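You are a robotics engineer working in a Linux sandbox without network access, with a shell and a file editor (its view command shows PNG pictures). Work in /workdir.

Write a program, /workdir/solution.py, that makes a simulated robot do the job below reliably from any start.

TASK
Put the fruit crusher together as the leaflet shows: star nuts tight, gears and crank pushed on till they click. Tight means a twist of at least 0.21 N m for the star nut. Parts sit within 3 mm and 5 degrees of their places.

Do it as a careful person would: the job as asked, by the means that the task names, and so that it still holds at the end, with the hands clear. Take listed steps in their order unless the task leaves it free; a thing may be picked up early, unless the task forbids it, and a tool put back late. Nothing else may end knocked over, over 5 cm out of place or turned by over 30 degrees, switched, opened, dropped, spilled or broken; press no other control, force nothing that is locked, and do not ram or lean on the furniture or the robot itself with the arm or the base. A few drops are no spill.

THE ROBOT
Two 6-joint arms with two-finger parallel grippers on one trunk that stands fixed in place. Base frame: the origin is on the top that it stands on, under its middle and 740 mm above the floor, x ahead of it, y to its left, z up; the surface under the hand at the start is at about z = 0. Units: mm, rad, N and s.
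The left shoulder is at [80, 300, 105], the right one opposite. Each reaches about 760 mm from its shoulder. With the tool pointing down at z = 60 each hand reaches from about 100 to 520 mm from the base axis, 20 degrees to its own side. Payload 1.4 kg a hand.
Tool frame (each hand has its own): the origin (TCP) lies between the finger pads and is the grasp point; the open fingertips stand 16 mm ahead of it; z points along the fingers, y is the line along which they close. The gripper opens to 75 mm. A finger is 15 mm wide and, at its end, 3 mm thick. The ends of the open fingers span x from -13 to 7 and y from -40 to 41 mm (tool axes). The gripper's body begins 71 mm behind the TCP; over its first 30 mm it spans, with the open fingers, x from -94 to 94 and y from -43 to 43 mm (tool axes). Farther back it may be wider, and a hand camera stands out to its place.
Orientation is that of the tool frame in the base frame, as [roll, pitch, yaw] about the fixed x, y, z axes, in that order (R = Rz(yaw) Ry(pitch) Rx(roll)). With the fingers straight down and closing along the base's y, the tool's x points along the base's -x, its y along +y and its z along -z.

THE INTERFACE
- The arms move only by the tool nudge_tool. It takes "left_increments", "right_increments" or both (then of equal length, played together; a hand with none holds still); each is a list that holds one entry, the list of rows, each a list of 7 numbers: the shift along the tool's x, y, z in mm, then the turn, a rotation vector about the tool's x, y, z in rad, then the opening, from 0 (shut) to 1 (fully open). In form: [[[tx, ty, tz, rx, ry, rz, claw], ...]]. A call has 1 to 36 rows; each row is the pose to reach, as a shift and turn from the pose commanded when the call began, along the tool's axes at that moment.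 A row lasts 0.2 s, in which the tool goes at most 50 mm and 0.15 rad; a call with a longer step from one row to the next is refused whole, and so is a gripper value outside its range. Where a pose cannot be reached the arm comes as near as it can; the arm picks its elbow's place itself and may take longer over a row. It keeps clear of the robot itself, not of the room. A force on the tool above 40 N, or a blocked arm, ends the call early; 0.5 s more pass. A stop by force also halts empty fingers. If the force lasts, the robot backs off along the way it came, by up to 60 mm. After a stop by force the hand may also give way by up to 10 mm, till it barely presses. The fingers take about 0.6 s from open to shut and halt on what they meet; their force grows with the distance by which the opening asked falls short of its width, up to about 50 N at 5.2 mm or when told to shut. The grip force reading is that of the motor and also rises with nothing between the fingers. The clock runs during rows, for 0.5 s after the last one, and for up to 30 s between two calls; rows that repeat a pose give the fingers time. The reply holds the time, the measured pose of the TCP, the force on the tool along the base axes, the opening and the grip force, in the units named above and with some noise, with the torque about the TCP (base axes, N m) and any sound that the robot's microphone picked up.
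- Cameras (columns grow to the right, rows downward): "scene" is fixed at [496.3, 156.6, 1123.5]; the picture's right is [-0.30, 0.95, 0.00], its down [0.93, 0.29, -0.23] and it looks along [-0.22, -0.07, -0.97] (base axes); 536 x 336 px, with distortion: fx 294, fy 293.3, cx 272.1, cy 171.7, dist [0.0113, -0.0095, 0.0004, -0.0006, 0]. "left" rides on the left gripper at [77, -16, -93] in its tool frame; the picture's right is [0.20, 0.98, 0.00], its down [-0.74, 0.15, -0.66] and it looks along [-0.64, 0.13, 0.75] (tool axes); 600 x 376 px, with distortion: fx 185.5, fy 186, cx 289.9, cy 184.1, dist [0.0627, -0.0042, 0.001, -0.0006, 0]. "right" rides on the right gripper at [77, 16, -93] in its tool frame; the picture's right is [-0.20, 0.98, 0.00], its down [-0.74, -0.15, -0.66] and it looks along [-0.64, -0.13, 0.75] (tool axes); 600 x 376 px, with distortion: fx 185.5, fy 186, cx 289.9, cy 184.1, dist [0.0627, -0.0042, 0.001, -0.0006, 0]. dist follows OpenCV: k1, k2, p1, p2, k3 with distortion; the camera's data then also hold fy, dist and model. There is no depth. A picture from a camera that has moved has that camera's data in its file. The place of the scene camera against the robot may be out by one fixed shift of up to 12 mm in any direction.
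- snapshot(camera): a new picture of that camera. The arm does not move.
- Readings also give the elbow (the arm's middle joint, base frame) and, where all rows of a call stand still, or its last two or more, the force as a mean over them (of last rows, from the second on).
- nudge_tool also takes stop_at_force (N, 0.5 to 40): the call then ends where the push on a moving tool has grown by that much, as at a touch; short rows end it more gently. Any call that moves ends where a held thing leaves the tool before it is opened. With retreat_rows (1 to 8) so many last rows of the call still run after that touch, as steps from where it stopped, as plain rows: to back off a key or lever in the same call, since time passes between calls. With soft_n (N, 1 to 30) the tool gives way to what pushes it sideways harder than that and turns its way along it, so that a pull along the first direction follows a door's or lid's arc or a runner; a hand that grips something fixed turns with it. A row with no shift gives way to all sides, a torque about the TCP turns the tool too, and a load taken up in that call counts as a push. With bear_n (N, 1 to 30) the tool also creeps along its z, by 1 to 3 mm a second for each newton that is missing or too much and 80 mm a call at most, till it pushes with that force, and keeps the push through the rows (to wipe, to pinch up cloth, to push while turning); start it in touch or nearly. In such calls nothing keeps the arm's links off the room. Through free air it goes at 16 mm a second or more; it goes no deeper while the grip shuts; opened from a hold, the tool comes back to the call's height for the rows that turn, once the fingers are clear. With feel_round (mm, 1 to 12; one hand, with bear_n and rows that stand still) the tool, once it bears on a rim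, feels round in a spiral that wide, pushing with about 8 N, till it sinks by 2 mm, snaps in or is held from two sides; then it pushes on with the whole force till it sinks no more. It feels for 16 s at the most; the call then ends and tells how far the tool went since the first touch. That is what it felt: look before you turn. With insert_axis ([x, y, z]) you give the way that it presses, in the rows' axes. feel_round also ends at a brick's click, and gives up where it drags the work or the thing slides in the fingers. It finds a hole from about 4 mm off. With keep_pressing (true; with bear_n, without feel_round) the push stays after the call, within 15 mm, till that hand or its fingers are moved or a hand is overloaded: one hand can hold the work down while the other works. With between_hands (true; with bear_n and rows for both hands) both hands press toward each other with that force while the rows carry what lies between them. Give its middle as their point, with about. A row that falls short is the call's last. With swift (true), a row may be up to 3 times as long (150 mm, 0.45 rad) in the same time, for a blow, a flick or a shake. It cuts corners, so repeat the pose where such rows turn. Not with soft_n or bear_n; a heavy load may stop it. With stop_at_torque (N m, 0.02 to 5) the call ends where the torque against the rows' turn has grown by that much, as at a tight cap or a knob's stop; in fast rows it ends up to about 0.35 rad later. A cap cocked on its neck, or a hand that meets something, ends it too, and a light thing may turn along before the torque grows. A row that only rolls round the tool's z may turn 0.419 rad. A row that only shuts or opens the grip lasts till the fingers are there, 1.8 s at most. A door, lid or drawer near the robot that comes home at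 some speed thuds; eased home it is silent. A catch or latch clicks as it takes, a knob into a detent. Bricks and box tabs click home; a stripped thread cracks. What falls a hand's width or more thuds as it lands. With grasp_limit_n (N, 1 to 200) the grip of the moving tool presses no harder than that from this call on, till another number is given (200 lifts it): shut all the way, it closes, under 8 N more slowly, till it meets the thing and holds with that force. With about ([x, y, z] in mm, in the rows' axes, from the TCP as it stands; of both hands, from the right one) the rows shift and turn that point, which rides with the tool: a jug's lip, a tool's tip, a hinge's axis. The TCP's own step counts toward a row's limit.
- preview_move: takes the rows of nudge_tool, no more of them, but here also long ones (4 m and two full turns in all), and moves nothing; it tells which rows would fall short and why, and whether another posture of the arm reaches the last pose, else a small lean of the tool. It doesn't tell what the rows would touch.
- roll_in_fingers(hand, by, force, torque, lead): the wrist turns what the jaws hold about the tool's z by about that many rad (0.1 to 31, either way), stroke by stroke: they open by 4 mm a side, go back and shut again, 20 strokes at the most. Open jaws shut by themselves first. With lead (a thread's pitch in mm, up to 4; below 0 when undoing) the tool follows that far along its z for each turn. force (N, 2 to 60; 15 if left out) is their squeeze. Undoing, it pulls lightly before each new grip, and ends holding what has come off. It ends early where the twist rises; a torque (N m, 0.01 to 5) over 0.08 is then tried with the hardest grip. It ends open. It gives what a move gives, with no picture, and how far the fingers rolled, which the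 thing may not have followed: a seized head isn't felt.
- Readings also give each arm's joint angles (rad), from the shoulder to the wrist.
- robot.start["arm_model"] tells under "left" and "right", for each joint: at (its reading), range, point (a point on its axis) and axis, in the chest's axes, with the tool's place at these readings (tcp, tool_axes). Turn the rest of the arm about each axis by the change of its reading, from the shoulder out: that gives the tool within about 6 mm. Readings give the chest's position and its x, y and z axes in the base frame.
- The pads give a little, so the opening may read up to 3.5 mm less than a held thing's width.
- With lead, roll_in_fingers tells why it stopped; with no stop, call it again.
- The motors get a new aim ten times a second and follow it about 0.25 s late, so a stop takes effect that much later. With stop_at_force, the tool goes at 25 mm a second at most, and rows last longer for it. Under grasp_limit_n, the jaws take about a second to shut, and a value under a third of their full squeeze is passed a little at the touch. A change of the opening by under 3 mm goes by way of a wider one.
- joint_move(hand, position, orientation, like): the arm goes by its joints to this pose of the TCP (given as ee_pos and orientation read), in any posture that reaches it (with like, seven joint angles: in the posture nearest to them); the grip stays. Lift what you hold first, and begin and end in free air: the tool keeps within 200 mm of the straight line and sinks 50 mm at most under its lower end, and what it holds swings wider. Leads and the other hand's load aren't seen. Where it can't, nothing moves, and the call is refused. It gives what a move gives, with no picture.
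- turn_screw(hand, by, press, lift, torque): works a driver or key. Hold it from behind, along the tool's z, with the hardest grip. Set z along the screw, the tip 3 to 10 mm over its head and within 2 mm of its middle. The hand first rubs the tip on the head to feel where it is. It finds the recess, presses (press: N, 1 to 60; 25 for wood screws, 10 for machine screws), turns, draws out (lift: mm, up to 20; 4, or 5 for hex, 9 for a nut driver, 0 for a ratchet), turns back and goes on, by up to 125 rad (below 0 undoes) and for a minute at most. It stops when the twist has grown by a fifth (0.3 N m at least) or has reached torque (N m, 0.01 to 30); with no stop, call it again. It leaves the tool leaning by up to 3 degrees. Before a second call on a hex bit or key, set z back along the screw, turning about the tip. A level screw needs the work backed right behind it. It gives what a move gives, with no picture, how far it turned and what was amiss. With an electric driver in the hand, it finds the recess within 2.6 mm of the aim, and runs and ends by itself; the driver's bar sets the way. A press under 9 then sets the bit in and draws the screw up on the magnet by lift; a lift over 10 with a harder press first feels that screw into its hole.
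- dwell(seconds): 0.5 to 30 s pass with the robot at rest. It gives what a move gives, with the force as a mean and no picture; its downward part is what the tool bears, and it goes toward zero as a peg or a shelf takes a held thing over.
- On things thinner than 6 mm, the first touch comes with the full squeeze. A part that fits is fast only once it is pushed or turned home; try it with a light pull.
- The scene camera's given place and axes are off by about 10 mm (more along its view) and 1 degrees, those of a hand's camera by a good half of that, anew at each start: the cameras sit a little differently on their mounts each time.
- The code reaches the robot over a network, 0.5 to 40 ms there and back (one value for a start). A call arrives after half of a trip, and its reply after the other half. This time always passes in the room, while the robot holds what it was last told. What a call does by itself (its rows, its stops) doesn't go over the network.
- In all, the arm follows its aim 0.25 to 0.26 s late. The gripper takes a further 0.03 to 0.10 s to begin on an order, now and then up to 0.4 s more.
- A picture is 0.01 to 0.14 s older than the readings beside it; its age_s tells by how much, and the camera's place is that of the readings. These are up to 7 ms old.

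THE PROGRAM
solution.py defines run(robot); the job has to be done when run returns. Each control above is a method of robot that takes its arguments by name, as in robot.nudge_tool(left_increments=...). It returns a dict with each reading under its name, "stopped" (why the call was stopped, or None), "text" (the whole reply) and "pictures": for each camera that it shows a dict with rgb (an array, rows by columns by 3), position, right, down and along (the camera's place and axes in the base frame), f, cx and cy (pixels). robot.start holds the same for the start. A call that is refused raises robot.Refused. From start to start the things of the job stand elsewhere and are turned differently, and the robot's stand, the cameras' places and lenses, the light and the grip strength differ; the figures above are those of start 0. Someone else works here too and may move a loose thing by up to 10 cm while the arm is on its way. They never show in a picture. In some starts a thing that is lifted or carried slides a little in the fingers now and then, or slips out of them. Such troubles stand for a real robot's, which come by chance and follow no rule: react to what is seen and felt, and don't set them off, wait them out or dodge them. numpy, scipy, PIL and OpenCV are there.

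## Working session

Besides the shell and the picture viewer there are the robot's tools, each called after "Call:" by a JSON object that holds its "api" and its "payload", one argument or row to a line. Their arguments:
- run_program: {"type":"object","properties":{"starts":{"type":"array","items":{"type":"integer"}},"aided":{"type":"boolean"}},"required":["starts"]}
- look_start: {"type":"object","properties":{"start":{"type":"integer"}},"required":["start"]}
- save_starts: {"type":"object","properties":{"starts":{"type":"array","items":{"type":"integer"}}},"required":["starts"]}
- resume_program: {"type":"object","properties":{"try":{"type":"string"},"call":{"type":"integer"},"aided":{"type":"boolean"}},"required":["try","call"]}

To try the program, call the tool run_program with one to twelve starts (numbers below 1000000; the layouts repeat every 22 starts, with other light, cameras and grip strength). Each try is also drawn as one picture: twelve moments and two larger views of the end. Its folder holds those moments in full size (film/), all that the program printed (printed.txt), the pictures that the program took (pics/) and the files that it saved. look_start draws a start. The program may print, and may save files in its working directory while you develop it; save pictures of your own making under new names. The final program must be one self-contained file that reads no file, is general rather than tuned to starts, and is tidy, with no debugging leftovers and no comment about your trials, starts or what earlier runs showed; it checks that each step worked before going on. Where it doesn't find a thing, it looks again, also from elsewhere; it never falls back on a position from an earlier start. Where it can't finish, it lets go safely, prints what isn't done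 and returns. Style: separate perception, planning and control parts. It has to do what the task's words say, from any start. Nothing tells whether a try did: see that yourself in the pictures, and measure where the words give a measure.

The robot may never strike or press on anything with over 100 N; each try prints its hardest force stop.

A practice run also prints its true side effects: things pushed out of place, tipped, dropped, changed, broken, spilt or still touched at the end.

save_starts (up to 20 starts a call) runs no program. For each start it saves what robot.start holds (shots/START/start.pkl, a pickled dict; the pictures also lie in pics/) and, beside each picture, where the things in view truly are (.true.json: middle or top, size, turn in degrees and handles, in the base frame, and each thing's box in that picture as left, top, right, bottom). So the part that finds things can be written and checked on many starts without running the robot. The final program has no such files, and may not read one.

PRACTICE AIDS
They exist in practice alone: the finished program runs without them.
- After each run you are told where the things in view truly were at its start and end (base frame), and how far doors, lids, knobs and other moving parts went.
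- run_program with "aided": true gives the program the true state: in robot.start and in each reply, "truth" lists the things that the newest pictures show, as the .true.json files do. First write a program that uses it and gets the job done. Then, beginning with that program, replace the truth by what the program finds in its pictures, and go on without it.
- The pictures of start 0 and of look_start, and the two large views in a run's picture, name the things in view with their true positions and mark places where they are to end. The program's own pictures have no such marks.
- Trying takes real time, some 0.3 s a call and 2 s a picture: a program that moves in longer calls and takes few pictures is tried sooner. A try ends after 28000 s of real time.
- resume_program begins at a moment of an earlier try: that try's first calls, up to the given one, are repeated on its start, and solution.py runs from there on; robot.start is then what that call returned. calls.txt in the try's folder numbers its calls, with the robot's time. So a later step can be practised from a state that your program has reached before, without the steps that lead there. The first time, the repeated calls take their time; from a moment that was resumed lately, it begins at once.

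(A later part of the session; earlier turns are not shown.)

View /workdir/out/a.png

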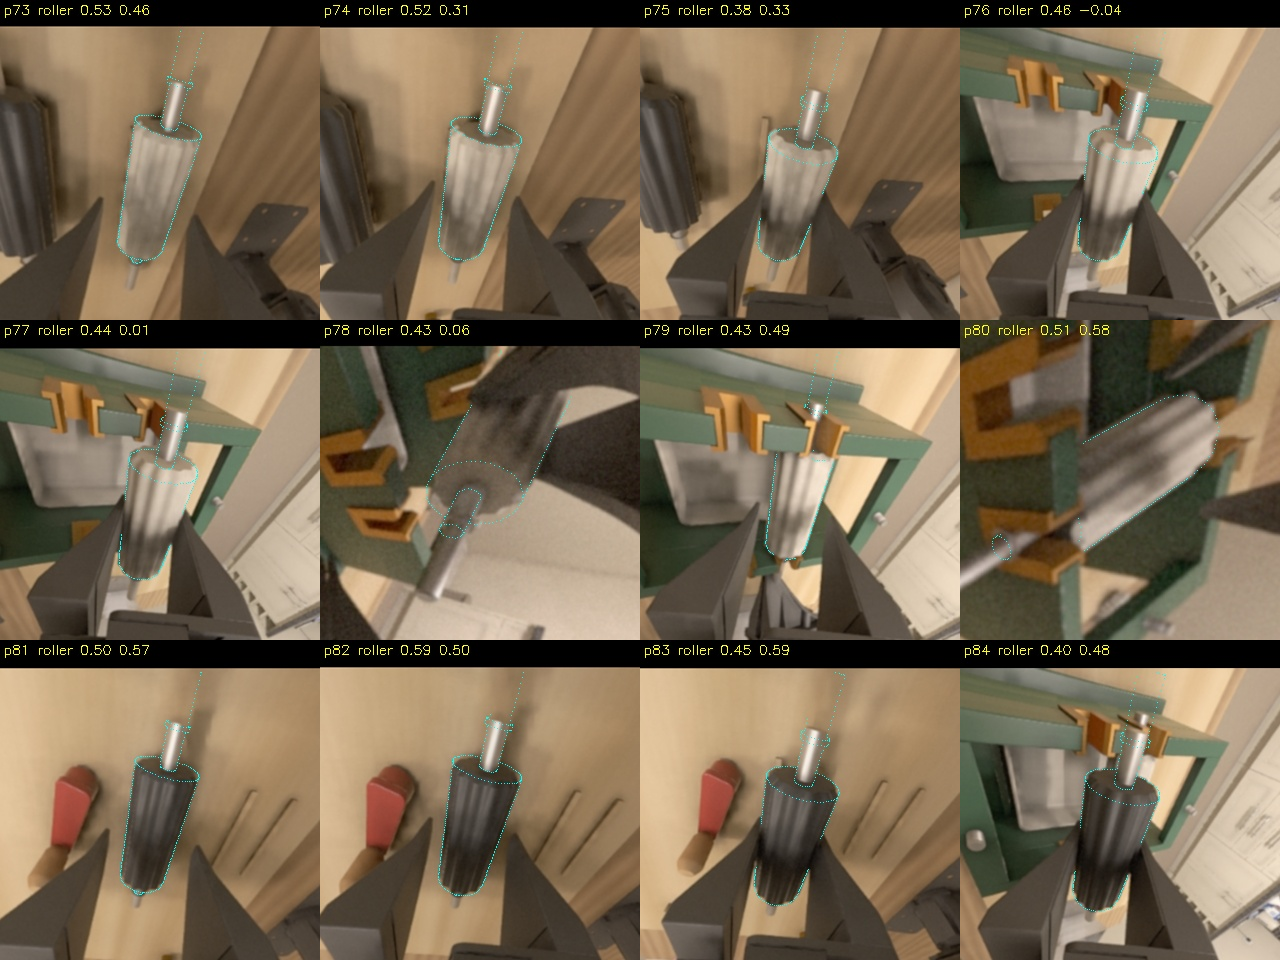

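```bash
cd /workdir; wc -l src/*.py dev/*.py; cat src/o_mounting.py
```

```text
   153 src/a_geometry.py
   183 src/b_solids.py
   132 src/c_models.py
   209 src/d_kinds.py
    89 src/e_kinematics.py
   170 src/f_belief.py
   112 src/g_world.py
   266 src/h_pictures.py
    98 src/i_eyes.py
   238 src/j_finding.py
   120 src/k_space.py
   333 src/l_plans.py
   157 src/m_arms.py
   156 src/n_handling.py
   269 src/o_mounting.py
    84 src/p_scout.py
    91 src/q_job.py
    27 dev/al.py
     5 dev/build.py
     7 dev/cache.py
    16 dev/crops.py
     4 dev/ed.py
    27 dev/ex1.py
    31 dev/ex2.py
    39 dev/ex3.py
    45 dev/ex4.py
    18 dev/f1.py
     9 dev/f2.py
    14 dev/f3.py
    44 dev/f4.py
    12 dev/f5.py
    55 dev/f6.py
    61 dev/f7.py
    20 dev/fr.py
    19 dev/fr2.py
    16 dev/g1.py
    23 dev/g2.py
     9 dev/g3.py
    18 dev/g4.py
    16 dev/g5.py
    40 dev/g6.py
     7 dev/g7.py
    49 dev/h1.py
   162 dev/harness.py
    42 dev/kin.py
    24 dev/leaf.py
     7 dev/load.py
    54 dev/mock.py
    29 dev/mock0.py
    16 dev/mont.py
    26 dev/n1.py
   129 dev/old_solids.py
     8 dev/ov.py
    21 dev/p1.py
    21 dev/p2.py
    13 dev/q1.py
    16 dev/q2.py
    14 dev/q3.py
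     7 dev/q4.py
    28 dev/replay.py
    18 dev/rp.py
    17 dev/s1.py
    12 dev/s2.py
    17 dev/s3.py
    10 dev/s4.py
    20 dev/s5.py
     3 dev/s6.py
    11 dev/s7.py
    13 dev/sheet.py
    17 dev/st.py
    88 dev/survey_lib.py
    32 dev/t1.py
     7 dev/t2.py
    26 dev/t3.py
    15 dev/t4.py
     9 dev/t5.py
    26 dev/t6.py
     9 dev/t7.py
    20 dev/t8.py
    13 dev/tri.py
     6 dev/v.py
   100 dev/vis0.py
    21 dev/w1.py
    22 dev/worlds.py
    40 dev/x1.py
     6 dev/x2.py
    13 dev/x3.py
    32 dev/x4.py
     3 dev/xfull.py
     3 dev/xmock.py
     3 dev/xsurvey.py
    11 dev/xsweep.py
     8 dev/z.py
  4759 total
# ======================================================================
# Control III: bringing a part onto its seat
# ======================================================================

class Fitting:
    """Brings the part that a hand holds onto its seat."""

    BITE, HOME = 4.0, 2.5

    def __init__(self, handler, hop, seat):
        self.handler, self.seat, self.play, self.world = handler, seat, hop.drop_play, handler.world
        self.hand, self.arm, self.part, self.frame = hop.hand, handler.arms[hop.hand], hop.hand.held, self.world.frame
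        self.goal, self.aside = inverse(self.frame.pose) @ hop.target, np.zeros(3)
        self.spare = (self.goal - seat.local)[:3, 3] @ seat.outward

    @property
    def outward(self):
        return self.frame.pose[:3, :3] @ self.seat.outward

    @property
    def local(self):
        return inverse(self.frame.pose) @ self.part.pose

    @property
    def out(self):
        """How far the part still has to go."""
        return (self.local - self.seat.local)[:3, 3] @ self.seat.outward

    def target(self, out):
        """The part's pose when it is that far out of its seat."""
        return self.frame.pose @ moved(self.goal, (out - self.spare) * self.seat.outward + self.aside)

    def tool(self, out):
        return self.target(out) @ inverse(self.part.local)

    def path(self):
        """Poses that the tool is going to pass."""
        return [self.tool(self.spare), self.tool(self.spare) @ shift(z=-BACK_OFF)]

    def push(self, out, force, step):
        self.arm.press(self.arm.straight(self.tool(out), step), -force * self.outward, self.part.local[:3, 3])

    def poise(self, out):
        self.arm.line(self.tool(out + 1), 6)
        self.arm.settle(self.tool(out), 0.6, 3, self.part.local[:3, 3], self.outward)

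    def align(self):
        """Hovers before the seat, and learns from both hands' cameras how the part lies to it."""
        self.aside = np.zeros(3)
        self.arm.line(self.tool(self.seat.travel + HOVER + 2), 6)
        self.arm.make_aim_sure()
        self.world.belief.loosen(self.part, self.part.about_middle(spread(1.5, 2)))
        self.handler.watch(self.hand, self.part)
        self.handler.witness(self.hand, self.part, self.part.pose[:3, 3], self.arm.joints_for(self.path()))

    def enter(self):
        """Tells whether the part got past the rim of its seat."""
        self.poise(self.seat.travel + HOVER - 1)
        self.push(self.seat.travel - 2 * self.BITE, 1, 2)
        return self.out < self.seat.travel - self.BITE

    def bring_home(self):
        """Tells whether the part went all the way."""
        for force in (2, 6):
            self.push(self.spare - 2, force * (self.spare < 1), 5)
            self.arm.relax()
            if self.out < self.spare + self.HOME:
                return True
        return False

    def mount(self):
        """Tries spot by spot, in widening rings round where the way in seems to be."""
        across = axes_pose(self.seat.outward, X)[:3, :2]
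        for radius, count in ((1.2, 5), (2.1, 7), (3.0, 9)):
            self.align()
            for offset in [np.zeros(2), *circle(radius, count)]:
                self.aside = across @ offset
                if self.enter() and self.bring_home():
                    return
            self.world.belief.loosen(self.frame, self.frame.about_middle(spread((0.5, 0.5, 0), (0, 0, 0.2))))
        self.arm.line(self.tool(self.seat.travel + 20), 6)
        raise Setback(f"the {self.seat.name} does not go on")

    def release(self, out=0.0):
        seated = self.frame.pose @ moved(self.seat.nearest(self.local), out * self.seat.outward)
        self.part.put(self.frame, seated, spread(1.5, 1.5))
        self.seat.part = self.part
        self.handler.let_go(self.hand, self.play)

    def run(self):
        self.handler.carry(self.hand, self.target(self.seat.travel + 20))
        self.mount()
        self.release()


class DishFitting(Fitting):
    """The dish has room all round, so nothing guides it: it is steered all the way down."""

    def enter(self):
        self.poise(self.seat.travel + HOVER)
        self.arm.line(self.tool(self.spare + 20), 12)
        self.poise(self.spare + 4)
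        return True


class ClickFitting(Fitting):
    """A gear or the crank is pushed along its shaft till it clicks."""

    def mount(self):
        self.clicks = self.handler.clicks
        super().mount()

    def bring_home(self):
        self.push(0, 1, 3)
        for force in (5, 8, 12, 16, 22):
            if self.handler.clicks == self.clicks:
                self.arm.press([self.hand.motors], -force * self.outward, self.part.local[:3, 3], begin=0.6)
        self.arm.relax()
        pushed, self.clicks = self.out, self.handler.clicks
        self.push(pushed + 10, -1, 3)
        self.arm.relax()
        if self.out > pushed + 7.5 or pushed > 4:
            return False
        middle = moved(self.hand.tool.pose, (pushed - self.out) / 2 * self.outward)
        self.arm.settle(middle, 0.7, 3, self.part.local[:3, 3])
        return True


class NutFitting(Fitting):
    """A star nut is turned on the top of its stud till its thread has caught."""

    def __init__(self, handler, hop, seat):
        super().__init__(handler, hop, seat)
        self.angle = first_turn(self.world, self.hand, hop.target, seat.travel)
        self.start = self.goal = self.goal @ rot_z(self.angle)

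    def turning(self, out, step):
        angles = np.linspace(0, self.angle, int(self.angle / step) + 2)
        return self.target(out) @ rot_z(-angles) @ inverse(self.part.local)

    def path(self):
        turning = self.turning(self.seat.travel, 0.4)
        return [*turning, turning[-1] @ shift(z=-BACK_OFF)]

    def enter(self):
        self.poise(self.seat.travel + HOVER - 1)
        self.push(self.seat.travel - 2, 2, 2)
        path = self.arm.joints_for(self.turning(self.seat.travel - 2, 0.09)[1:])
        self.arm.press(path, -2 * self.outward, self.part.local[:3, 3], begin=1.0)
        self.arm.relax()
        return True

    def bring_home(self):
        """Tells whether the nut stands a light pull."""
        before = self.out
        self.arm.line(moved(self.hand.tool.pose, 7 * self.outward), 2.5)
        caught = self.out < before + 3
        if caught:
            self.arm.relax()
        return caught

    def release(self):
        super().release(self.seat.travel - 1)


class Tightening:
    """Runs a nut that has caught its thread down the stud, stroke by stroke, and tightens it.

    On the way down the grip is so light that the pads slip before the thread takes harm.
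    """

    SQUEEZE, SEATED, TIGHT, TORQUE = 3.0, 0.3, 0.5, 0.7

    def __init__(self, handler, seat):
        self.handler, self.seat, self.nut, self.frame = handler, seat, seat.part, handler.world.frame
        self.stroke = best_stroke(handler.world, seat)
        self.hand, self.arm, self.rise = self.stroke.hand, handler.arms[self.stroke.hand], 0.0

    @property
    def out(self):
        return float(np.clip((self.nut.local - self.seat.local)[2, 3], 0, self.seat.travel))

    @property
    def twist(self):
        """The torque with which the nut holds against the hand, with the joints' friction."""
        lever = (self.hand.tool.pose[:3, 3] - self.nut.middle) / 1000
        return (self.arm.torque + np.cross(lever, self.arm.force))[2]

    def tool(self, share=1.0):
        """The tool's pose when it has made that share of the stroke."""
        return self.frame.pose @ self.seat.local @ shift(z=self.out) @ rot_z(-share * self.stroke.angle) @ self.stroke.tool

    def aims(self, shares):
        return self.arm.lead(self.arm.joints_for([moved(self.tool(share), self.rise * Z) for share in shares]))

    def strokes(self, count):
        """Ends with the fingers still shut, and tells whether all went through."""
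        shares = np.linspace(0, 1, int(self.stroke.angle / 0.33) + 2)
        back, forth = self.aims(shares[-2::-1]), self.aims(shares[1:])
        wide, narrow = (NUT_WIDTH + 2 * STROKE_PLAY) / FULL_GAP, (NUT_WIDTH - self.SQUEEZE) / FULL_GAP
        aims = [self.arm.aim] + (back + back[-1:] * 2 + forth + forth[-1:] * 2) * count
        openings = ([wide] * (len(back) + 2) + [narrow] * (len(forth) + 2)) * count
        if self.arm.play(aims[:-1], openings, swift=True)["stopped"]:
            return False
        if not NUT_WIDTH - self.SQUEEZE + 0.7 < self.hand.gap < NUT_WIDTH + 2:
            raise Setback(f"the fingers closed to {self.hand.gap:.0f} mm on the star nut")
        angle = count * self.stroke.angle
        self.nut.local = self.nut.local @ shift(z=-min(PITCH * angle / (2 * PI), self.out)) @ rot_z(-angle)
        self.handler.world.belief.loosen(self.nut, spread((0, 0, 0.3), (0, 0, 4)))
        self.rise = np.clip(self.rise + 0.6 * (self.tool() - self.hand.tool.pose)[2, 3], -5, 5)
        return True

    def regain(self, share):
        """Opens the fingers and brings them to that share of the stroke."""
        self.arm.set_gap(NUT_WIDTH + 2 * STROKE_PLAY)
        self.arm.make_aim_sure()
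        self.arm.line(self.tool(share))
        self.arm.settle(self.tool(share))

    def wrench(self):
        """Twists the nut with the hardest grip and a set torque; tells whether it held against that."""
        self.regain(0.2)
        self.arm.set_gap(0)
        for _ in range(3):
            onward = turned(self.hand.tool.pose, -0.01 * Z, self.nut.middle)
            self.arm.press(self.arm.joints_for([onward]), np.zeros(3), np.zeros(3), -1000 * self.TORQUE * Z)
            if self.twist > self.TIGHT:
                self.arm.relax()
                return True
        self.regain(1.0)
        return False

    def run(self):
        self.handler.reach(self.hand, self.nut, self.tool, NUT_WIDTH + 2 * STROKE_PLAY)
        count = 2 if self.stroke.angle > 60 * DEG else 3
        for _ in range(int(1.8 * self.seat.travel / PITCH * 2 * PI / self.stroke.angle / count)):
            if not self.strokes(count):
                self.regain(1.0)
            elif (self.twist > self.SEATED or self.out == 0) and self.wrench():
                break
        else:
            raise Setback("the star nut does not get tight")
        self.handler.let_go(self.hand, STROKE_PLAY)
        self.handler.watch(self.hand, self.nut)
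        if self.out > 3.5:
            raise Setback(f"the star nut is stiff {self.out:.0f} mm above its seat")
        self.seat.done = True


def verify(handler, seat):
    """Looks at a part that was let go on its seat, from the side too if there is any doubt.

    That a gear or the crank has stood a pull tells more about its place than a picture does.
    """
    part = seat.part
    hand = min(handler.world.hands, key=lambda hand: norm(hand.tool.pose[:3, 3] - part.middle))
    sightings = [handler.sight(hand, part)]
    if sightings[0].score < SURE_FIT or sightings[0].share < 0.3 or not seat.holds(part.local):
        sightings.append(handler.witness(hand, part, part.middle))
    if all(sighting.absent for sighting in sightings):
        raise Missing(part, "is not on its seat")
    if not seat.holds(part.local) and not seat.clicks:
        seat.part = None
        raise Setback(f"the {seat.name} does not sit right")
    seat.done = True


def fitting_for(seat):
    return ClickFitting if seat.clicks else {DISH: DishFitting, NUT: NutFitting}.get(seat.kind, Fitting)
```

```bash
cd /workdir; cat src/n_handling.py src/q_job.py
```

```text
# ======================================================================
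# Control II: looking, taking, carrying and putting down
# ======================================================================

class Missing(Setback):
    """A thing is not where it was believed to be."""

    def __init__(self, thing, message):
        super().__init__(f"the {thing.kind.name} {message}")
        self.thing = thing


class Handler:
    def __init__(self, robot):
        self.robot, self.world, self.clicks = robot, World(), 0
        self.arms = {hand: Arm(robot, hand, self.read) for hand in self.world.hands}
        self.eyes = Eyes(robot, self.world)

    def read(self, reply):
        self.clicks += any(sound in str(reply.get("heard")) for sound in ("snap", "click"))
        for arm in self.arms.values():
            arm.read(reply)

    def go(self, hand, motors, gap=SHUT):
        """Moves through free air; empty fingers go to the gap on the way."""
        arm = self.arms[hand]
        if not np.isfinite(motors).all():
            raise Setback(f"the {hand.name} arm cannot reach that far")
        space = Space(self.world, hand, floor=self.world.unseen_height)
        stops = space.route(hand.motors, motors, hand.gap if hand.held else max(gap, hand.gap), hand.held)
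        arm.travel(stops, arm.opening if hand.held else min(gap / FULL_GAP, 1.0))

    def park(self, hand):
        if sweep(hand.motors, PARKED) > 60:
            self.go(hand, PARKED)

    def look(self, hand):
        """Takes a picture and learns from it where the frame is."""
        picture, frame = self.eyes.picture(hand), self.world.frame
        if frame.known and not self.eyes.follow(picture, frame).seen:
            sighting = self.eyes.follow(picture, frame, frame.about_middle(spread((4, 4, 0.1), (0.1, 0.1, 2))))
            if sighting.absent and sighting.length > 700:
                raise Missing(frame, "is not where it was")
        for thing in self.world.things:
            if thing.kind is HOPPER and thing.parent is frame and frame.known:
                self.eyes.follow(picture, thing)
        return picture

    def sight(self, hand, part):
        """Takes a picture with the hand's camera and learns from it where the part is."""
        if self.world.holder(part):
            slack = part.about_parent(spread((5, 1, 5), (3, 14, 3)))
        else:
            slack = part.about_middle(spread(4, 4) if part.parent else spread((7, 7, 1), (3, 3, 12)))
        return self.eyes.follow(self.look(hand), part, slack)

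    def witness(self, hand, part, point, path=()):
        """Lets the other hand look at a point of the part, from the side, and out of the way of the hand's path."""
        other, own_view = self.world.other(hand), unit(hand.camera.pose[:3, 3] - point)
        space = Space(self.world, other, floor=self.world.unseen_height)
        space.add(body for motors in path for body in hand.bodies(motors))
        distances = 100 + part.shape.radius * 0.7, 300
        motors = view_for(space, part, point, distances, lambda views: 4 * (views @ own_view) ** 2)
        if motors is None:
            return Sighting(np.eye(4))
        self.go(other, motors)
        return self.sight(other, part)

    def watch(self, hand, part):
        """Makes sure that a part is still where it was, and learns more closely where that is."""
        if hand.held is part:
            if hand.has_lost_part:
                raise Missing(part, "has left the fingers")
            self.world.belief.loosen(part, part.about_parent(spread((0.4, 0.02, 0.4), (0.1, 1.0, 0.1))))
            if self.sight(hand, part).absent and not self.witness(hand, part, part.middle).seen and hand.grip.mounts:
                hand.grip = replace(hand.grip, mounts=False)
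                raise Setback(f"it cannot be seen how the {part.kind.name} sits in the fingers")
        else:
            sighting = self.sight(hand, part)
            if sighting.absent or not sighting.seen and not part.parent:
                raise Missing(part, "is not where it was")

    def check_steady(self, part, before, millimetres, degrees):
        """Plans no longer hold if the part lies too far from where it lay before, in its parent's axes."""
        distance, angle = difference(before @ shift(*part.shape.middle), part.local @ shift(*part.shape.middle))
        if distance > millimetres or angle > degrees * DEG:
            raise Setback(f"the {part.kind.name} lies {distance:.0f} mm and {angle / DEG:.0f} degrees from where it did")

    def reach(self, hand, part, tool, gap):
        """Brings the fingers, open to the gap, round the part; tool() tells where that is by the latest picture."""
        arm, planned = self.arms[hand], part.local
        self.park(self.world.other(hand))
        self.go(hand, hand.motors_for(hand.eased(tool() @ shift(z=-BACK_OFF))), gap)
        self.watch(hand, part)
        if not part.parent:
            self.check_steady(part, planned, 6, 12)
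        poised = hand.eased(tool() @ shift(z=4 - BACK_OFF))
        if arm.settle(poised, 2.5, 2, free=poised[:3, 2]) > 5:
            raise Setback(f"the {hand.name} hand does not get in line with the {part.kind.name}")
        arm.line(tool() @ shift(z=-12))
        self.watch(hand, part)
        arm.line(tool(), 5)
        if arm.settle(tool()) > 4:
            raise Setback(f"the {hand.name} hand does not get round the {part.kind.name}")

    def take(self, hop, part):
        """Grips the part and lifts it."""
        hand, arm = hop.hand, self.arms[hop.hand]
        hold = inverse(part.pose) @ hop.source @ hop.grip.tool
        self.reach(hand, part, lambda: part.pose @ hold, hop.grip.width + 2 * hop.pick_play)
        arm.set_gap(0)
        if not max(hop.grip.width - 5, 1) < hand.gap < hop.grip.width + 3:
            raise Setback(f"the fingers closed to {hand.gap:.0f} mm on the {part.kind.name}")
        x, _, z, _, pitch, _ = to_twist(inverse(hand.tool.pose) @ part.pose @ hold)
        part.put(hand.tool, hand.tool.pose @ shift(x, 0, z) @ rot_y(pitch) @ inverse(hop.grip.tool), np.zeros((6, 6)))
        self.world.belief.loosen(part, part.about_parent(spread((1.2, 0.4, 1.2), (1.2, 2.5, 1.2))))
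        hand.held, hand.grip, hand.gripped_gap = part, hop.grip, hand.gap
        arm.line(moved(hand.tool.pose, LIFT * Z))
        self.watch(hand, part)

    def carry(self, hand, target):
        """Brings what the hand holds to a pose in free air."""
        part, gripped = hand.held, hand.held.local
        self.park(self.world.other(hand))
        self.go(hand, hand.motors_for(hand.eased(target @ inverse(gripped))))
        self.watch(hand, part)
        self.check_steady(part, gripped, 3 + part.shape.radius / 20, 6)

    def let_go(self, hand, play):
        """Opens the fingers a little and draws them back."""
        arm, hand.held = self.arms[hand], None
        arm.set_gap(hand.gap + 2 + 2 * play)
        arm.line(hand.tool.pose @ shift(z=-BACK_OFF), 8)

    def set_down(self, hop):
        """Leaves the part on the board, to take it up in another way."""
        hand, arm, part = hop.hand, self.arms[hop.hand], hop.hand.held
        self.carry(hand, moved(hop.target, LIFT * Z))
        arm.line(moved(hop.target, 6 * Z) @ inverse(part.local), 8)
        arm.line(moved(hop.target, -3 * Z) @ inverse(part.local), 3)
        arm.relax()
        part.put(None, part.kind.at_rest(part.pose, BOARD_TOP), spread((3, 3, 0.5), (1.5, 1.5, 8)))
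        self.let_go(hand, hop.drop_play)
        if self.sight(hand, part).score < SURE_FIT:
            part.forget()

    def back_off(self, hand):
        """Gets a hand out of whatever it may be touching."""
        arm = self.arms[hand]
        arm.relax()
        if not hand.held and arm.opening * FULL_GAP < hand.gap:
            arm.set_gap(hand.gap + 10)
        if Space(self.world, hand).free(hand.motors[None], hand.gap, hand.held)[0] < 12:
            way = moved(hand.tool.pose, 25 * Z) if hand.held else hand.tool.pose @ shift(z=-25)
            if hand.room(hand.motors_for(way)) > -0.02:
                arm.line(way, 8)
# ======================================================================
# The job
# ======================================================================

class Job:
    MOST_SETBACKS = 8

    def __init__(self, robot):
        self.robot, self.handler, self.seats = robot, Handler(robot), leaflet()
        self.world = self.handler.world
        self.parts = [self.world.add(seat.kind) for seat in self.seats]
        self.planner, self.scout = Planner(self.world), Scout(self.handler)

    def choose(self, seat):
        """The part for the seat, and its next carry."""
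        used = [other.part for other in self.seats]
        spare = [part for part in self.parts if part.kind is seat.kind and part not in used]
        spare = [part for part in spare if self.world.holder(part)] or spare
        self.scout.find_again(spare)
        options, trouble = [], Setback(f"the {seat.name} is nowhere to be seen")
        for part in (part for part in spare if part.known):
            try:
                options.append((self.planner.next_hop(part, seat), part))
            except Setback as setback:
                trouble = setback
        if not options:
            raise trouble
        return min(options, key=lambda option: option[0].cost)

    def advance(self, seat):
        """Does the next thing that the seat needs."""
        if not self.world.frame.known:
            self.scout.find_frame()
        if seat.part and seat.kind is NUT:
            return Tightening(self.handler, seat).run()
        if seat.part:
            return verify(self.handler, seat)
        hop, part = self.choose(seat)
        if not hop.hand.held:
            return self.handler.take(hop, part)
        if hop.final:
            return fitting_for(seat)(self.handler, hop, seat).run()
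        return self.handler.set_down(hop)

    def recover(self, setback):
        """Brings the belief in line with what went wrong, and gets the hands free."""
        print(setback)
        gone = [hand.held for hand in self.world.hands if hand.has_lost_part]
        for thing in gone + ([setback.thing] if isinstance(setback, Missing) else []):
            thing.forget()
            for hand in self.world.hands:
                hand.held = None if hand.held is thing else hand.held
            for seat in self.seats:
                seat.part = None if seat.part is thing else seat.part
        for hand in self.world.hands:
            if sweep(hand.motors, PARKED) > 60:
                self.handler.back_off(hand)

    def persist(self, step, is_done):
        """Repeats a step till its end is reached or too much has gone wrong; tells which."""
        setbacks = 0
        for _ in range(4 * self.MOST_SETBACKS):
            try:
                if not is_done() and setbacks < self.MOST_SETBACKS:
                    step()
            except (Setback, self.robot.Refused) as setback:
                setbacks += 1
                with contextlib.suppress(Setback, self.robot.Refused):
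                    self.recover(setback)
        return is_done()

    def withdraw(self):
        """Lays down what a hand still holds, and takes the hands away."""
        for hand in sorted(self.world.hands, key=lambda hand: not hand.held):
            if hand.held:
                self.handler.set_down(self.planner.way_to_put_down(hand.held))
            self.handler.park(hand)

    def run(self):
        hands = self.world.hands
        if self.persist(self.scout.survey, lambda: self.scout.has_surveyed):
            for seat in self.seats:
                if not self.persist(functools.partial(self.advance, seat), lambda: seat.done):
                    break
        self.persist(self.withdraw, lambda: all(not hand.held and sweep(hand.motors, PARKED) <= 60 for hand in hands))
        undone = [seat.name for seat in self.seats if not seat.done]
        print("Not done: " + ", ".join(undone) if undone else "The fruit crusher is put together.")


def run(robot):
    Job(robot).run()
```

```bash
cd /workdir; cat src/d_kinds.py src/f_belief.py src/g_world.py
```

```text
# ======================================================================
# The kinds of parts: how each may lie, and how it may be held
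# ======================================================================

PAD = np.array([(5.8, 0, 16), (-3.6, 0, 16), (-17.3, 0, 4), (-31.7, 0, -12), (5.8, 0, -12)])
PAD_MIDDLE = np.array([-4, 0, 5])


@dataclass
class Grip:
    """The tool's pose in a part's axes; only some grips are fit for mounting the part.

    leeway is by how much the hand may seem to graze things with it.
    """
    tool: np.ndarray
    width: float
    cost: float
    mounts: bool
    leeway: float = 0.0


def grid(xs, ys, zs):
    return np.stack(np.meshgrid(xs, ys, zs, indexing="ij"), -1).reshape(-1, 3).astype(float)


def pinches(patch, across, width, down, degrees, fences=(), mounts=True, cost=0.0):
    """Grips that close along across and cover the patch as well as the fences allow.

    The fingers come along down, turned about across by each of the degrees. A fence (n, d) keeps them at n.p >= d.
    """
    middle, offsets = patch.mean(0), grid(np.arange(-18, 6), 0, np.arange(-6, 19))
    grips = []
    for sign, angle in itertools.product(SIGNS, degrees):
        axes = turn(unit(across) * angle * DEG) @ axes_pose(down, np.cross(sign * np.asarray(across), down))
        x, _, z = np.moveaxis((patch - middle) @ axes[:3, :3] + offsets[:, None], -1, 0)
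        inside = np.min([5.8 - x, 16 - z, 0.66 * (x + 3.6) + 0.75 * (16 - z), z + 12], axis=0)
        misses = 1 - np.clip(inside / 2.5, 0, 1).mean(1) + 0.004 * np.linalg.norm(offsets - PAD_MIDDLE, axis=1)
        corners = middle + (PAD - offsets[:, None]) @ axes[:3, :3].T
        for normal, least in fences:
            misses[(corners @ normal).min(1) < least] = 9
        best = misses.argmin()
        if misses[best] < 0.7:
            grips.append(Grip(moved(axes, middle) @ shift(*-offsets[best]), width, cost + 4 * misses[best], mounts))
    return grips


def wall_pinches(rim, outward, slope, depth, places):
    """Grips on a thin wall that leans outward by slope, at places along its rim."""
    along, down = np.cross(Z, outward), -unit(Z + math.tan(slope) * outward)
    patch = rim + grid((-6, 0, 6), np.linspace(2, depth, 4), 0)[:, :2] @ np.array([along, down])
    return [grip for place in places
            for grip in pinches(patch + place * along, np.cross(down, along), 2.5, down, range(-30, 31, 15),
                                [(-down, -down @ rim - depth - 5)], cost=abs(place) / 60)]


@dataclass(eq=False)
class Kind:
    """What is known of a thing beforehand. The first of its rests is the one that it is put down in."""
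    name: str
    shape: Shape
    tint: str = None
    symmetry: int = 1
    rests: tuple = (np.eye(4),)
    grips: list = ()
    weight: float = 0.3
    teeter: float = 0.0

    @property
    def small(self):
        return self.shape.radius < 40

    @property
    def height(self):
        """How high the thing may stand."""
        return max(np.ptp(apply(rest, self.shape.corners)[:, 2]) for rest in self.rests)

    @property
    def patch_area(self):
        """The least and the most of the ground that the thing's tint may cover in a picture."""
        x, y, z = np.sort(self.shape.high - self.shape.low)
        return (0.1 if self.tint in ("grey", "red") else 0.2) * y * z, 3.5 * (x + y) * z

    @property
    def patch_offset(self):
        """How far that patch's middle may lie from the thing's."""
        return max((0.8 if self.tint == "grey" else 0.45) * self.shape.radius, 9)

    @property
    def round(self):
        return self.symmetry > 12

    @property
    def symmetries(self):
        return rot_z(np.arange(self.symmetry) * 2 * PI / self.symmetry)

    def angle_between(self, a, b):
        """By how much two poses of the thing are turned against each other, but for its symmetry."""
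        return math.acos(min((np.trace(a[:3, :3].T @ (b @ self.symmetries)[:, :3, :3], axis1=1, axis2=2).max() - 1) / 2, 1))

    def standing(self, rotation, x, y, z):
        """The pose with this rotation in which the thing's middle is over x, y and its foot at z."""
        middle, foot = apply(rotation, self.shape.middle), apply(rotation, self.shape.corners)[:, 2].min()
        return moved(rotation, (x - middle[0], y - middle[1], z - foot))

    def at_rest(self, placed, z):
        """The pose in which the thing comes to rest when it is let go on a level surface."""
        ups = placed[:3, :3] @ np.array([(rest @ s)[2, :3] for rest in self.rests for s in self.symmetries]).T
        rotation = turn(turn_onto(ups[:, ups[2].argmax()], Z)) @ pose(placed[:3, :3])
        return self.standing(rotation, *apply(placed, self.shape.middle)[:2], z)


def steps(first, last):
    return np.arange(first, last + 1, 7.5)


def bearing_kind():
    faces, flanges = grid(0, (-8, 8), (16, 21, 26, 31)), grid((-7.5, 7.5), 0, (8, 14, 20, 26))
    grips = (pinches(faces, X, 17.2, -Z, steps(-45, 45), [(Z, 4)])
             + pinches(grid(0, (-8, 8), (8, 14, 20, 26)), X, 17.2, -Z, steps(-90, -30), [(Z, 3), (Y, -10.5)], cost=0.3)
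             + pinches(flanges + 6 * Z, Y, 26.2, -Z, steps(-30, 30), [(Z, 5)], mounts=False)
             + pinches(flanges, Y, 26.2, -Z, steps(30, 90), [(Z, 3), (X, -6.3)], mounts=False))
    return Kind("bearing", bearing_shape(), "brass", 2, (np.eye(4), rot_y(PI / 2), rot_x(PI / 2), rot_x(PI)),
                grips, 0.6, 14 * DEG)


def roller_kind(tint, end):
    grips = [grip for depth in (2.5, 5.5)
             for grip in pinches(grid(0, (-depth, depth), (-2, 3, 8)), X, 39.6, -Y, range(-45, 46, 15),
                                 [(Y, -depth - 5)], cost=1.5 / depth)]
    return Kind(tint + " roller", roller_shape(tint, end), tint, 36, (rot_x(PI / 2),), grips, 2.0)


def nut_kind():
    knob = grid(0, (-2, 2), (13, 16, 19, 22))
    grips = (pinches(knob, X, NUT_WIDTH, -Z, steps(-45, 45), [(Z, 4)])
             + pinches(knob, X, NUT_WIDTH, -Z, range(-45, 46, 15), [(Z, 14.5)])
             + pinches(knob, X, NUT_WIDTH, -Z, steps(-90, -30), [(Z, 2.5), (Y, -11)], mounts=False)
             + pinches(knob, X, NUT_WIDTH, -Z, steps(-150, -90), [(-Z, -20.5), (Y, -11)], mounts=False))
    return Kind("star nut", nut_shape(), "black", 6, (np.eye(4), rot_x(92 * DEG), rot_x(69 * DEG), rot_x(PI)),
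                grips, 0.3, 20 * DEG)


def gear_kind(tint):
    grips = pinches(grid(0, (-2, 2), (11, 13, 15, 17, 19)), X, 22, -Z, steps(0, 60), [(Z, 9.3)])
    return Kind(tint + " gear", gear_shape(tint), tint, 24, (np.eye(4), rot_x(PI)), grips, 0.2)


def crank_kind():
    grips = pinches(grid((-2, 2), 0, (7, 10, 13, 16)), Y, 20, -Z, steps(-75, 0), [(Z, 2.5)])
    for sign in SIGNS:
        grips += pinches(grid(58, (-2, 2), (36, 42, 48, 54)), X, 19, -Z, sign * steps(30, 90),
                         [(Z, 26), (-sign * Y, -7.3)], mounts=False)
    return Kind("crank", crank_shape(), "red", 1, (rot_y(14 * DEG), np.eye(4), rot_x(PI / 2), rot_x(-PI / 2)),
                grips, 0.5, 14 * DEG)


BOARD = Kind("board", board_shape())
FRAME = Kind("frame", frame_shape(), "green", 2)
DISH = Kind("pulp dish", dish_shape(), "white", 2, weight=0.8,
            grips=wall_pinches(np.array([63.7, 0, 36]), X, 4.5 * DEG, 9, (-15, 0, 15)))
HOPPER = Kind("hopper", hopper_shape(), "grey", 2, weight=2.5,
              grips=wall_pinches(np.array([55, 0, 68]), X, 16.9 * DEG, 19, (0,))
              + wall_pinches(np.array([0, 67, 68]), Y, 18.6 * DEG, 19, (0,)))
BEARING, NUT, CRANK = bearing_kind(), nut_kind(), crank_kind()
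WHITE_ROLLER, BLACK_ROLLER = roller_kind("white", LONG_END), roller_kind("black", SHORT_END)
WHITE_GEAR, BLACK_GEAR = gear_kind("white"), gear_kind("black")


@dataclass(eq=False)
class Seat:
    """Where a part belongs, in the frame's axes; it gets there from travel away, along -outward."""
    name: str
    kind: Kind
    local: np.ndarray
    outward: np.ndarray
    travel: float
    part: object = None
    done: bool = False

    @property
    def clicks(self):
        return self.outward[1] > 0.5

    def nearest(self, local):
        """Of the poses in which the part sits, the one that is nearest to this."""
        error = inverse(self.local) @ local
        period = 2 * PI / (3600 if self.kind.round or self.kind in (NUT, CRANK) else self.kind.symmetry)
        return self.local @ rot_z(round(yaw_of(error[:3, 0]) / period) * period)

    def holds(self, local):
        distance, angle = difference(self.nearest(local), local)
        return distance < 3 and angle < 5 * DEG


def leaflet():
    """The seats, in the leaflet's order."""
    level = rot_x(-PI / 2)
    seats = [Seat("pulp dish", DISH, shift(z=7), Z, WALL_TOP - 7)]
    seats += [Seat("bearing", BEARING, shift(x * SLOT_X, y * WALL_MIDDLE, SLOT_FLOOR) @ rot_z(PI / 2),
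                   Z, WALL_TOP - SLOT_FLOOR) for y in SIGNS for x in SIGNS]
    seats += [Seat(kind.name, kind, shift(x * SLOT_X, 0, AXLE_HEIGHT) @ level, Z, 40)
              for x, kind in ((1, WHITE_ROLLER), (-1, BLACK_ROLLER))]
    seats += [Seat("hopper", HOPPER, shift(z=WALL_TOP), Z, STUD_TOP - WALL_TOP)]
    seats += [Seat("star nut", NUT, shift(x * STUD_X, 0, WALL_TOP + PLATE), Z, STUD_TOP - WALL_TOP - PLATE)
              for x in (-1, 1)]
    seats += [Seat(kind.name, kind, shift(x * SLOT_X, COLLAR, AXLE_HEIGHT) @ level, Y, end - COLLAR)
              for x, kind, end in ((1, WHITE_GEAR, LONG_END), (-1, BLACK_GEAR, SHORT_END))]
    return seats + [Seat("crank", CRANK, shift(SLOT_X, COLLAR + 20, AXLE_HEIGHT) @ level @ rot_z(PI / 2),
                         Y, LONG_END - COLLAR - 20)]
# ======================================================================
# Belief: one Kalman filter over the robot's errors and the things' poses
# ======================================================================

def spread(millimetres, degrees):
    """The covariance of a twist, from standard deviations along and about the three axes."""
    return np.diag(np.r_[np.broadcast_to(millimetres, 3), np.broadcast_to(degrees, 3) * DEG] ** 2)


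def in_axes_of(t, covariance):
    """Re-expresses the covariance of a twist in the axes of t, about the same point."""
    a = adjoint(pose(t[:3, :3].T))
    return a @ covariance @ a.T


class Belief:
    def __init__(self):
        self.covariance, self.unknowns = np.zeros((0, 0)), []

    def add(self, unknown, covariance):
        unknown.index = slice(len(self.covariance), len(self.covariance) + 6)
        self.unknowns.append(unknown)
        self.covariance = np.pad(self.covariance, (0, 6))
        self.loosen(unknown, covariance)

    def loosen(self, unknown, covariance, keep=1.0):
        """Keeps that share of the unknown's error and adds a new error to it."""
        self.covariance[unknown.index] *= keep
        self.covariance[:, unknown.index] *= keep
        self.covariance[unknown.index, unknown.index] += covariance

    def keep_first(self, count):
        """Forgets the unknowns that were added after so many."""
        self.unknowns, self.covariance = self.unknowns[:count], self.covariance[:6 * count, :6 * count].copy()

    def covariance_of(self, jacobian):
        return jacobian @ self.covariance @ jacobian.T

    def fuse(self, jacobian, information, pull):
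        """Takes in a measurement of jacobian @ errors; pull() is information @ (measured - believed)."""
        shared = self.covariance @ jacobian.T
        gain = shared @ np.linalg.inv(np.eye(6) + information @ jacobian @ shared)
        self.covariance -= gain @ information @ shared.T
        self.covariance = (self.covariance + self.covariance.T) / 2
        done = np.zeros(len(gain))
        for _ in range(2):
            correction = gain @ (pull() + information @ jacobian @ done) - done
            done += correction
            for unknown in self.unknowns:
                unknown.correct(correction[unknown.index])


class Offsets:
    """One error for each joint of an arm."""

    def __init__(self, belief, deviations):
        self.values = np.zeros(6)
        belief.add(self, np.diag(np.square(deviations)))

    def correct(self, change):
        self.values = self.values + change


class Body:
    """A pose on a parent (None is the room), known up to a small twist in its own axes."""

    def __init__(self, belief, parent, local, covariance):
        self.belief, self.parent, self.local = belief, parent, local
        belief.add(self, covariance)

    @property
    def pose(self):
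        return self.parent.pose @ self.local if self.parent else self.local

    def correct(self, change):
        self.local = self.local @ from_twist(change)

    def jacobian(self):
        """How the body moves in the room with each of the belief's errors."""
        jacobian = self.parent.jacobian() if self.parent else np.zeros((6, len(self.belief.covariance)))
        jacobian[:, self.index] += adjoint(self.pose)
        return jacobian

    def jacobian_from(self, other):
        """How the body moves against another one, in its own axes."""
        return adjoint(inverse(self.pose)) @ (self.jacobian() - other.jacobian())

    def frozen(self):
        """A body that stays where this one is now, and shares its present error."""
        jacobian = adjoint(inverse(self.pose)) @ self.jacobian()
        shared = jacobian @ self.belief.covariance
        twin = Body(self.belief, None, self.pose, shared @ jacobian.T)
        self.belief.covariance[twin.index, :-6], self.belief.covariance[:-6, twin.index] = shared, shared.T
        return twin

    def put(self, parent, room_pose, covariance):
        """Forgets the earlier pose."""
        self.parent, self.local = parent, inverse(parent.pose) @ room_pose if parent else room_pose
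        self.belief.loosen(self, covariance, keep=0.0)


class Linkage:
    """Where an arm truly is, from the angles that its motors read."""

    SAG = np.array([0, 0.9, 1.0, 6.5, 22, 0]) * 1e-3
    PLAY = np.array([2.8, 0.5, 0.4, 0.4, 1.0, 1.3]) * 1e-3
    WOBBLE = np.array([1.5, 1.2, 1.2, 2.0, 2.0, 2.0]) * 1e-3

    def __init__(self, belief, chest, side):
        self.belief, self.side = belief, side
        self.foot = Body(belief, chest, inverse(chest.local) @ shift(*arm_foot(side)), spread(1.2, 0.15))
        self.offsets = Offsets(belief, np.array([14, 14, 14, 55, 28, 38]) * 1e-3)
        self.wobble = Offsets(belief, self.WOBBLE)
        self.motors, self.bend = None, np.zeros(6)
        self.tool = Body(belief, self, shift(0.5, 0, 1.5), spread(0.8, 0.15))
        self.camera = Body(belief, self.tool, camera_mount(side), spread((4, 4, 6.5), 0.5))

    def read(self, motors, direction):
        """New motor angles; direction is the way each joint is being pulled, from -1 to 1."""
        if self.motors is not None:
            travel = np.abs(motors - self.motors).max()
            keep = math.exp(-travel / 0.5) * (0.95 if travel > 0.003 else 1.0)
            self.wobble.values = self.wobble.values * keep
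            self.belief.loosen(self.wobble, np.diag(self.WOBBLE ** 2) * (1 - keep ** 2), keep)
        self.motors = motors
        self.bend = self.SAG * gravity_torques(self.side, motors) - self.PLAY * direction

    @property
    def errors(self):
        return self.offsets.values + self.wobble.values + self.bend

    @property
    def base(self):
        return self.foot.pose @ shift(*-arm_foot(self.side))

    @property
    def pose(self):
        return self.base @ forward(self.side, self.motors + self.errors)

    def jacobian(self):
        jacobian = self.foot.jacobian()
        screws = adjoint(self.base) @ joint_screws(self.side, self.motors + self.errors)
        jacobian[:, self.offsets.index] += screws
        jacobian[:, self.wobble.index] += screws
        return jacobian

    def room(self, motors):
        """How far the joints are from the ends of their useful ranges, both as they are read and truly."""
        return np.minimum(joint_room(motors), joint_room(motors + self.errors) + 0.02)

    def eased(self, tool):
        """The tool's pose, leaned about the TCP by as much as the wrist needs to reach it."""
        for _ in range(4):
            motors = self.motors_for(tool)
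            excess = motors[3] + max(self.errors[3] - 0.02, 0) - JOINT_HIGH[3] + 0.03
            if excess > 0:
                tool = turned(tool, -1.3 * excess * self.links_at(motors)[3][:3, 1], tool[:3, 3])
        return tool

    def links_at(self, motors):
        base = self.base
        return [base @ link for link in link_poses(self.side, motors + self.errors)]

    def tool_at(self, motors):
        return self.base @ forward(self.side, motors + self.errors) @ self.tool.local

    def motors_for(self, tool):
        return backward(self.side, inverse(self.base) @ tool @ inverse(self.tool.local)) - self.errors


# ======================================================================
# The world as the robot believes it to be
# ======================================================================

WORK_AREA = ((80, 560), (-620, 700))


def about_middle(shape, room_pose, covariance):
    """The covariance of a shape's twist, from one in the room's axes about its middle."""
    a = adjoint(shift(*shape.middle) @ pose(room_pose[:3, :3].T))
    return a @ covariance @ a.T


class Thing(Body):
    def __init__(self, belief, kind):
        super().__init__(belief, None, np.eye(4), np.zeros((6, 6)))
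        self.kind, self.shape, self.known, self.was_known = kind, kind.shape, False, False

    @property
    def middle(self):
        return apply(self.pose, self.shape.middle)

    def put(self, parent, room_pose, covariance):
        """The covariance is given in the room's axes."""
        super().put(parent, room_pose, about_middle(self.shape, room_pose, covariance))
        self.known = self.was_known = True

    def forget(self):
        """The thing's pose is kept only as the place where it was last seen."""
        self.put(None, self.pose, np.zeros((6, 6)))
        self.known = False

    def overlaps(self, other):
        if norm(self.middle - other.middle) > self.shape.radius + other.shape.radius:
            return False
        small, large = sorted((self, other), key=lambda thing: thing.shape.radius)
        points = apply(inverse(large.pose) @ small.pose, small.shape.skin(small.shape.radius / 8))
        return large.shape.outside_by(points).min() < -2.5 or norm(self.middle - other.middle) < small.shape.radius / 2

    def about_middle(self, covariance):
        """The covariance of the thing's twist, from one in the room's axes."""
        return about_middle(self.shape, self.pose, covariance)

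    def about_parent(self, covariance):
        """The covariance of the thing's twist, from one in its parent's axes."""
        a = adjoint(inverse(self.local))
        return a @ covariance @ a.T


class Hand(Linkage):
    """An arm with its gripper."""

    def __init__(self, belief, chest, name):
        super().__init__(belief, chest, SIDES[name])
        self.name, self.camera_shape = name, camera_shape(SIDES[name])
        self.gap, self.held, self.grip, self.gripped_gap = FULL_GAP, None, None, 0.0

    def fingers(self, tool, gap):
        return [(finger, tool @ shift(y=sign * gap / 2)) for finger, sign in zip(FINGERS, SIGNS)]

    @property
    def has_lost_part(self):
        return bool(self.held) and self.gap < 0.4 * self.gripped_gap

    def bodies(self, motors=None):
        """The shapes of the whole arm, each with its pose, as it stands or at other joint angles."""
        motors = self.motors if motors is None else motors
        tool, links = self.tool_at(motors), self.links_at(motors)
        return (self.fingers(tool, self.gap) + [(PALM, tool), (self.camera_shape, tool)]
                + [(shape, links[k]) for k, shape in LINK_SHAPES.items()])


class World:
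    def __init__(self):
        self.belief = Belief()
        chest = Body(self.belief, None, shift(z=105) @ rot_y(-1 * DEG), spread((5, 4, 3.5), (0.6, 1.0, 1.8)))
        self.hands = [Hand(self.belief, chest, name) for name in SIDES]
        self.things = []
        self.board, self.frame = self.add(BOARD), self.add(FRAME)
        self.board.local = shift(330, 0, BOARD_TOP)

    def add(self, kind):
        self.things.append(Thing(self.belief, kind))
        return self.things[-1]

    @property
    def unseen_height(self):
        """How high the things may stand whose places are not known."""
        return max((BOARD_TOP + thing.kind.height for thing in self.things if not thing.known), default=0.0)

    def bodies(self, but=None):
        """The shapes of the known things on the board, each with its pose."""
        return [(thing.shape, thing.pose) for thing in self.things if thing.known and thing not in (but, self.board)]

    def other(self, hand):
        return self.hands[hand is self.hands[0]]

    def holder(self, thing):
        return next((hand for hand in self.hands if hand.held is thing), None)

    def beyond_board(self, point):
        """How far a point lies beyond the board's nearest edge, and the way out over that edge."""
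        local = apply(inverse(self.board.pose), point)[:2]
        beyond = np.abs(local) - self.board.shape.high[:2]
        return beyond.max(), self.board.pose[:3, beyond.argmax()] * np.sign(local[beyond.argmax()])

    def ground(self, point):
        return BOARD_TOP if not self.board.known or self.beyond_board(point)[0] < 0 else 0.0

    def has_room(self, thing):
        """Whether a thing stays out of the known ones."""
        return not any(thing.overlaps(other) for other in self.things if other.known and other is not self.board)
```

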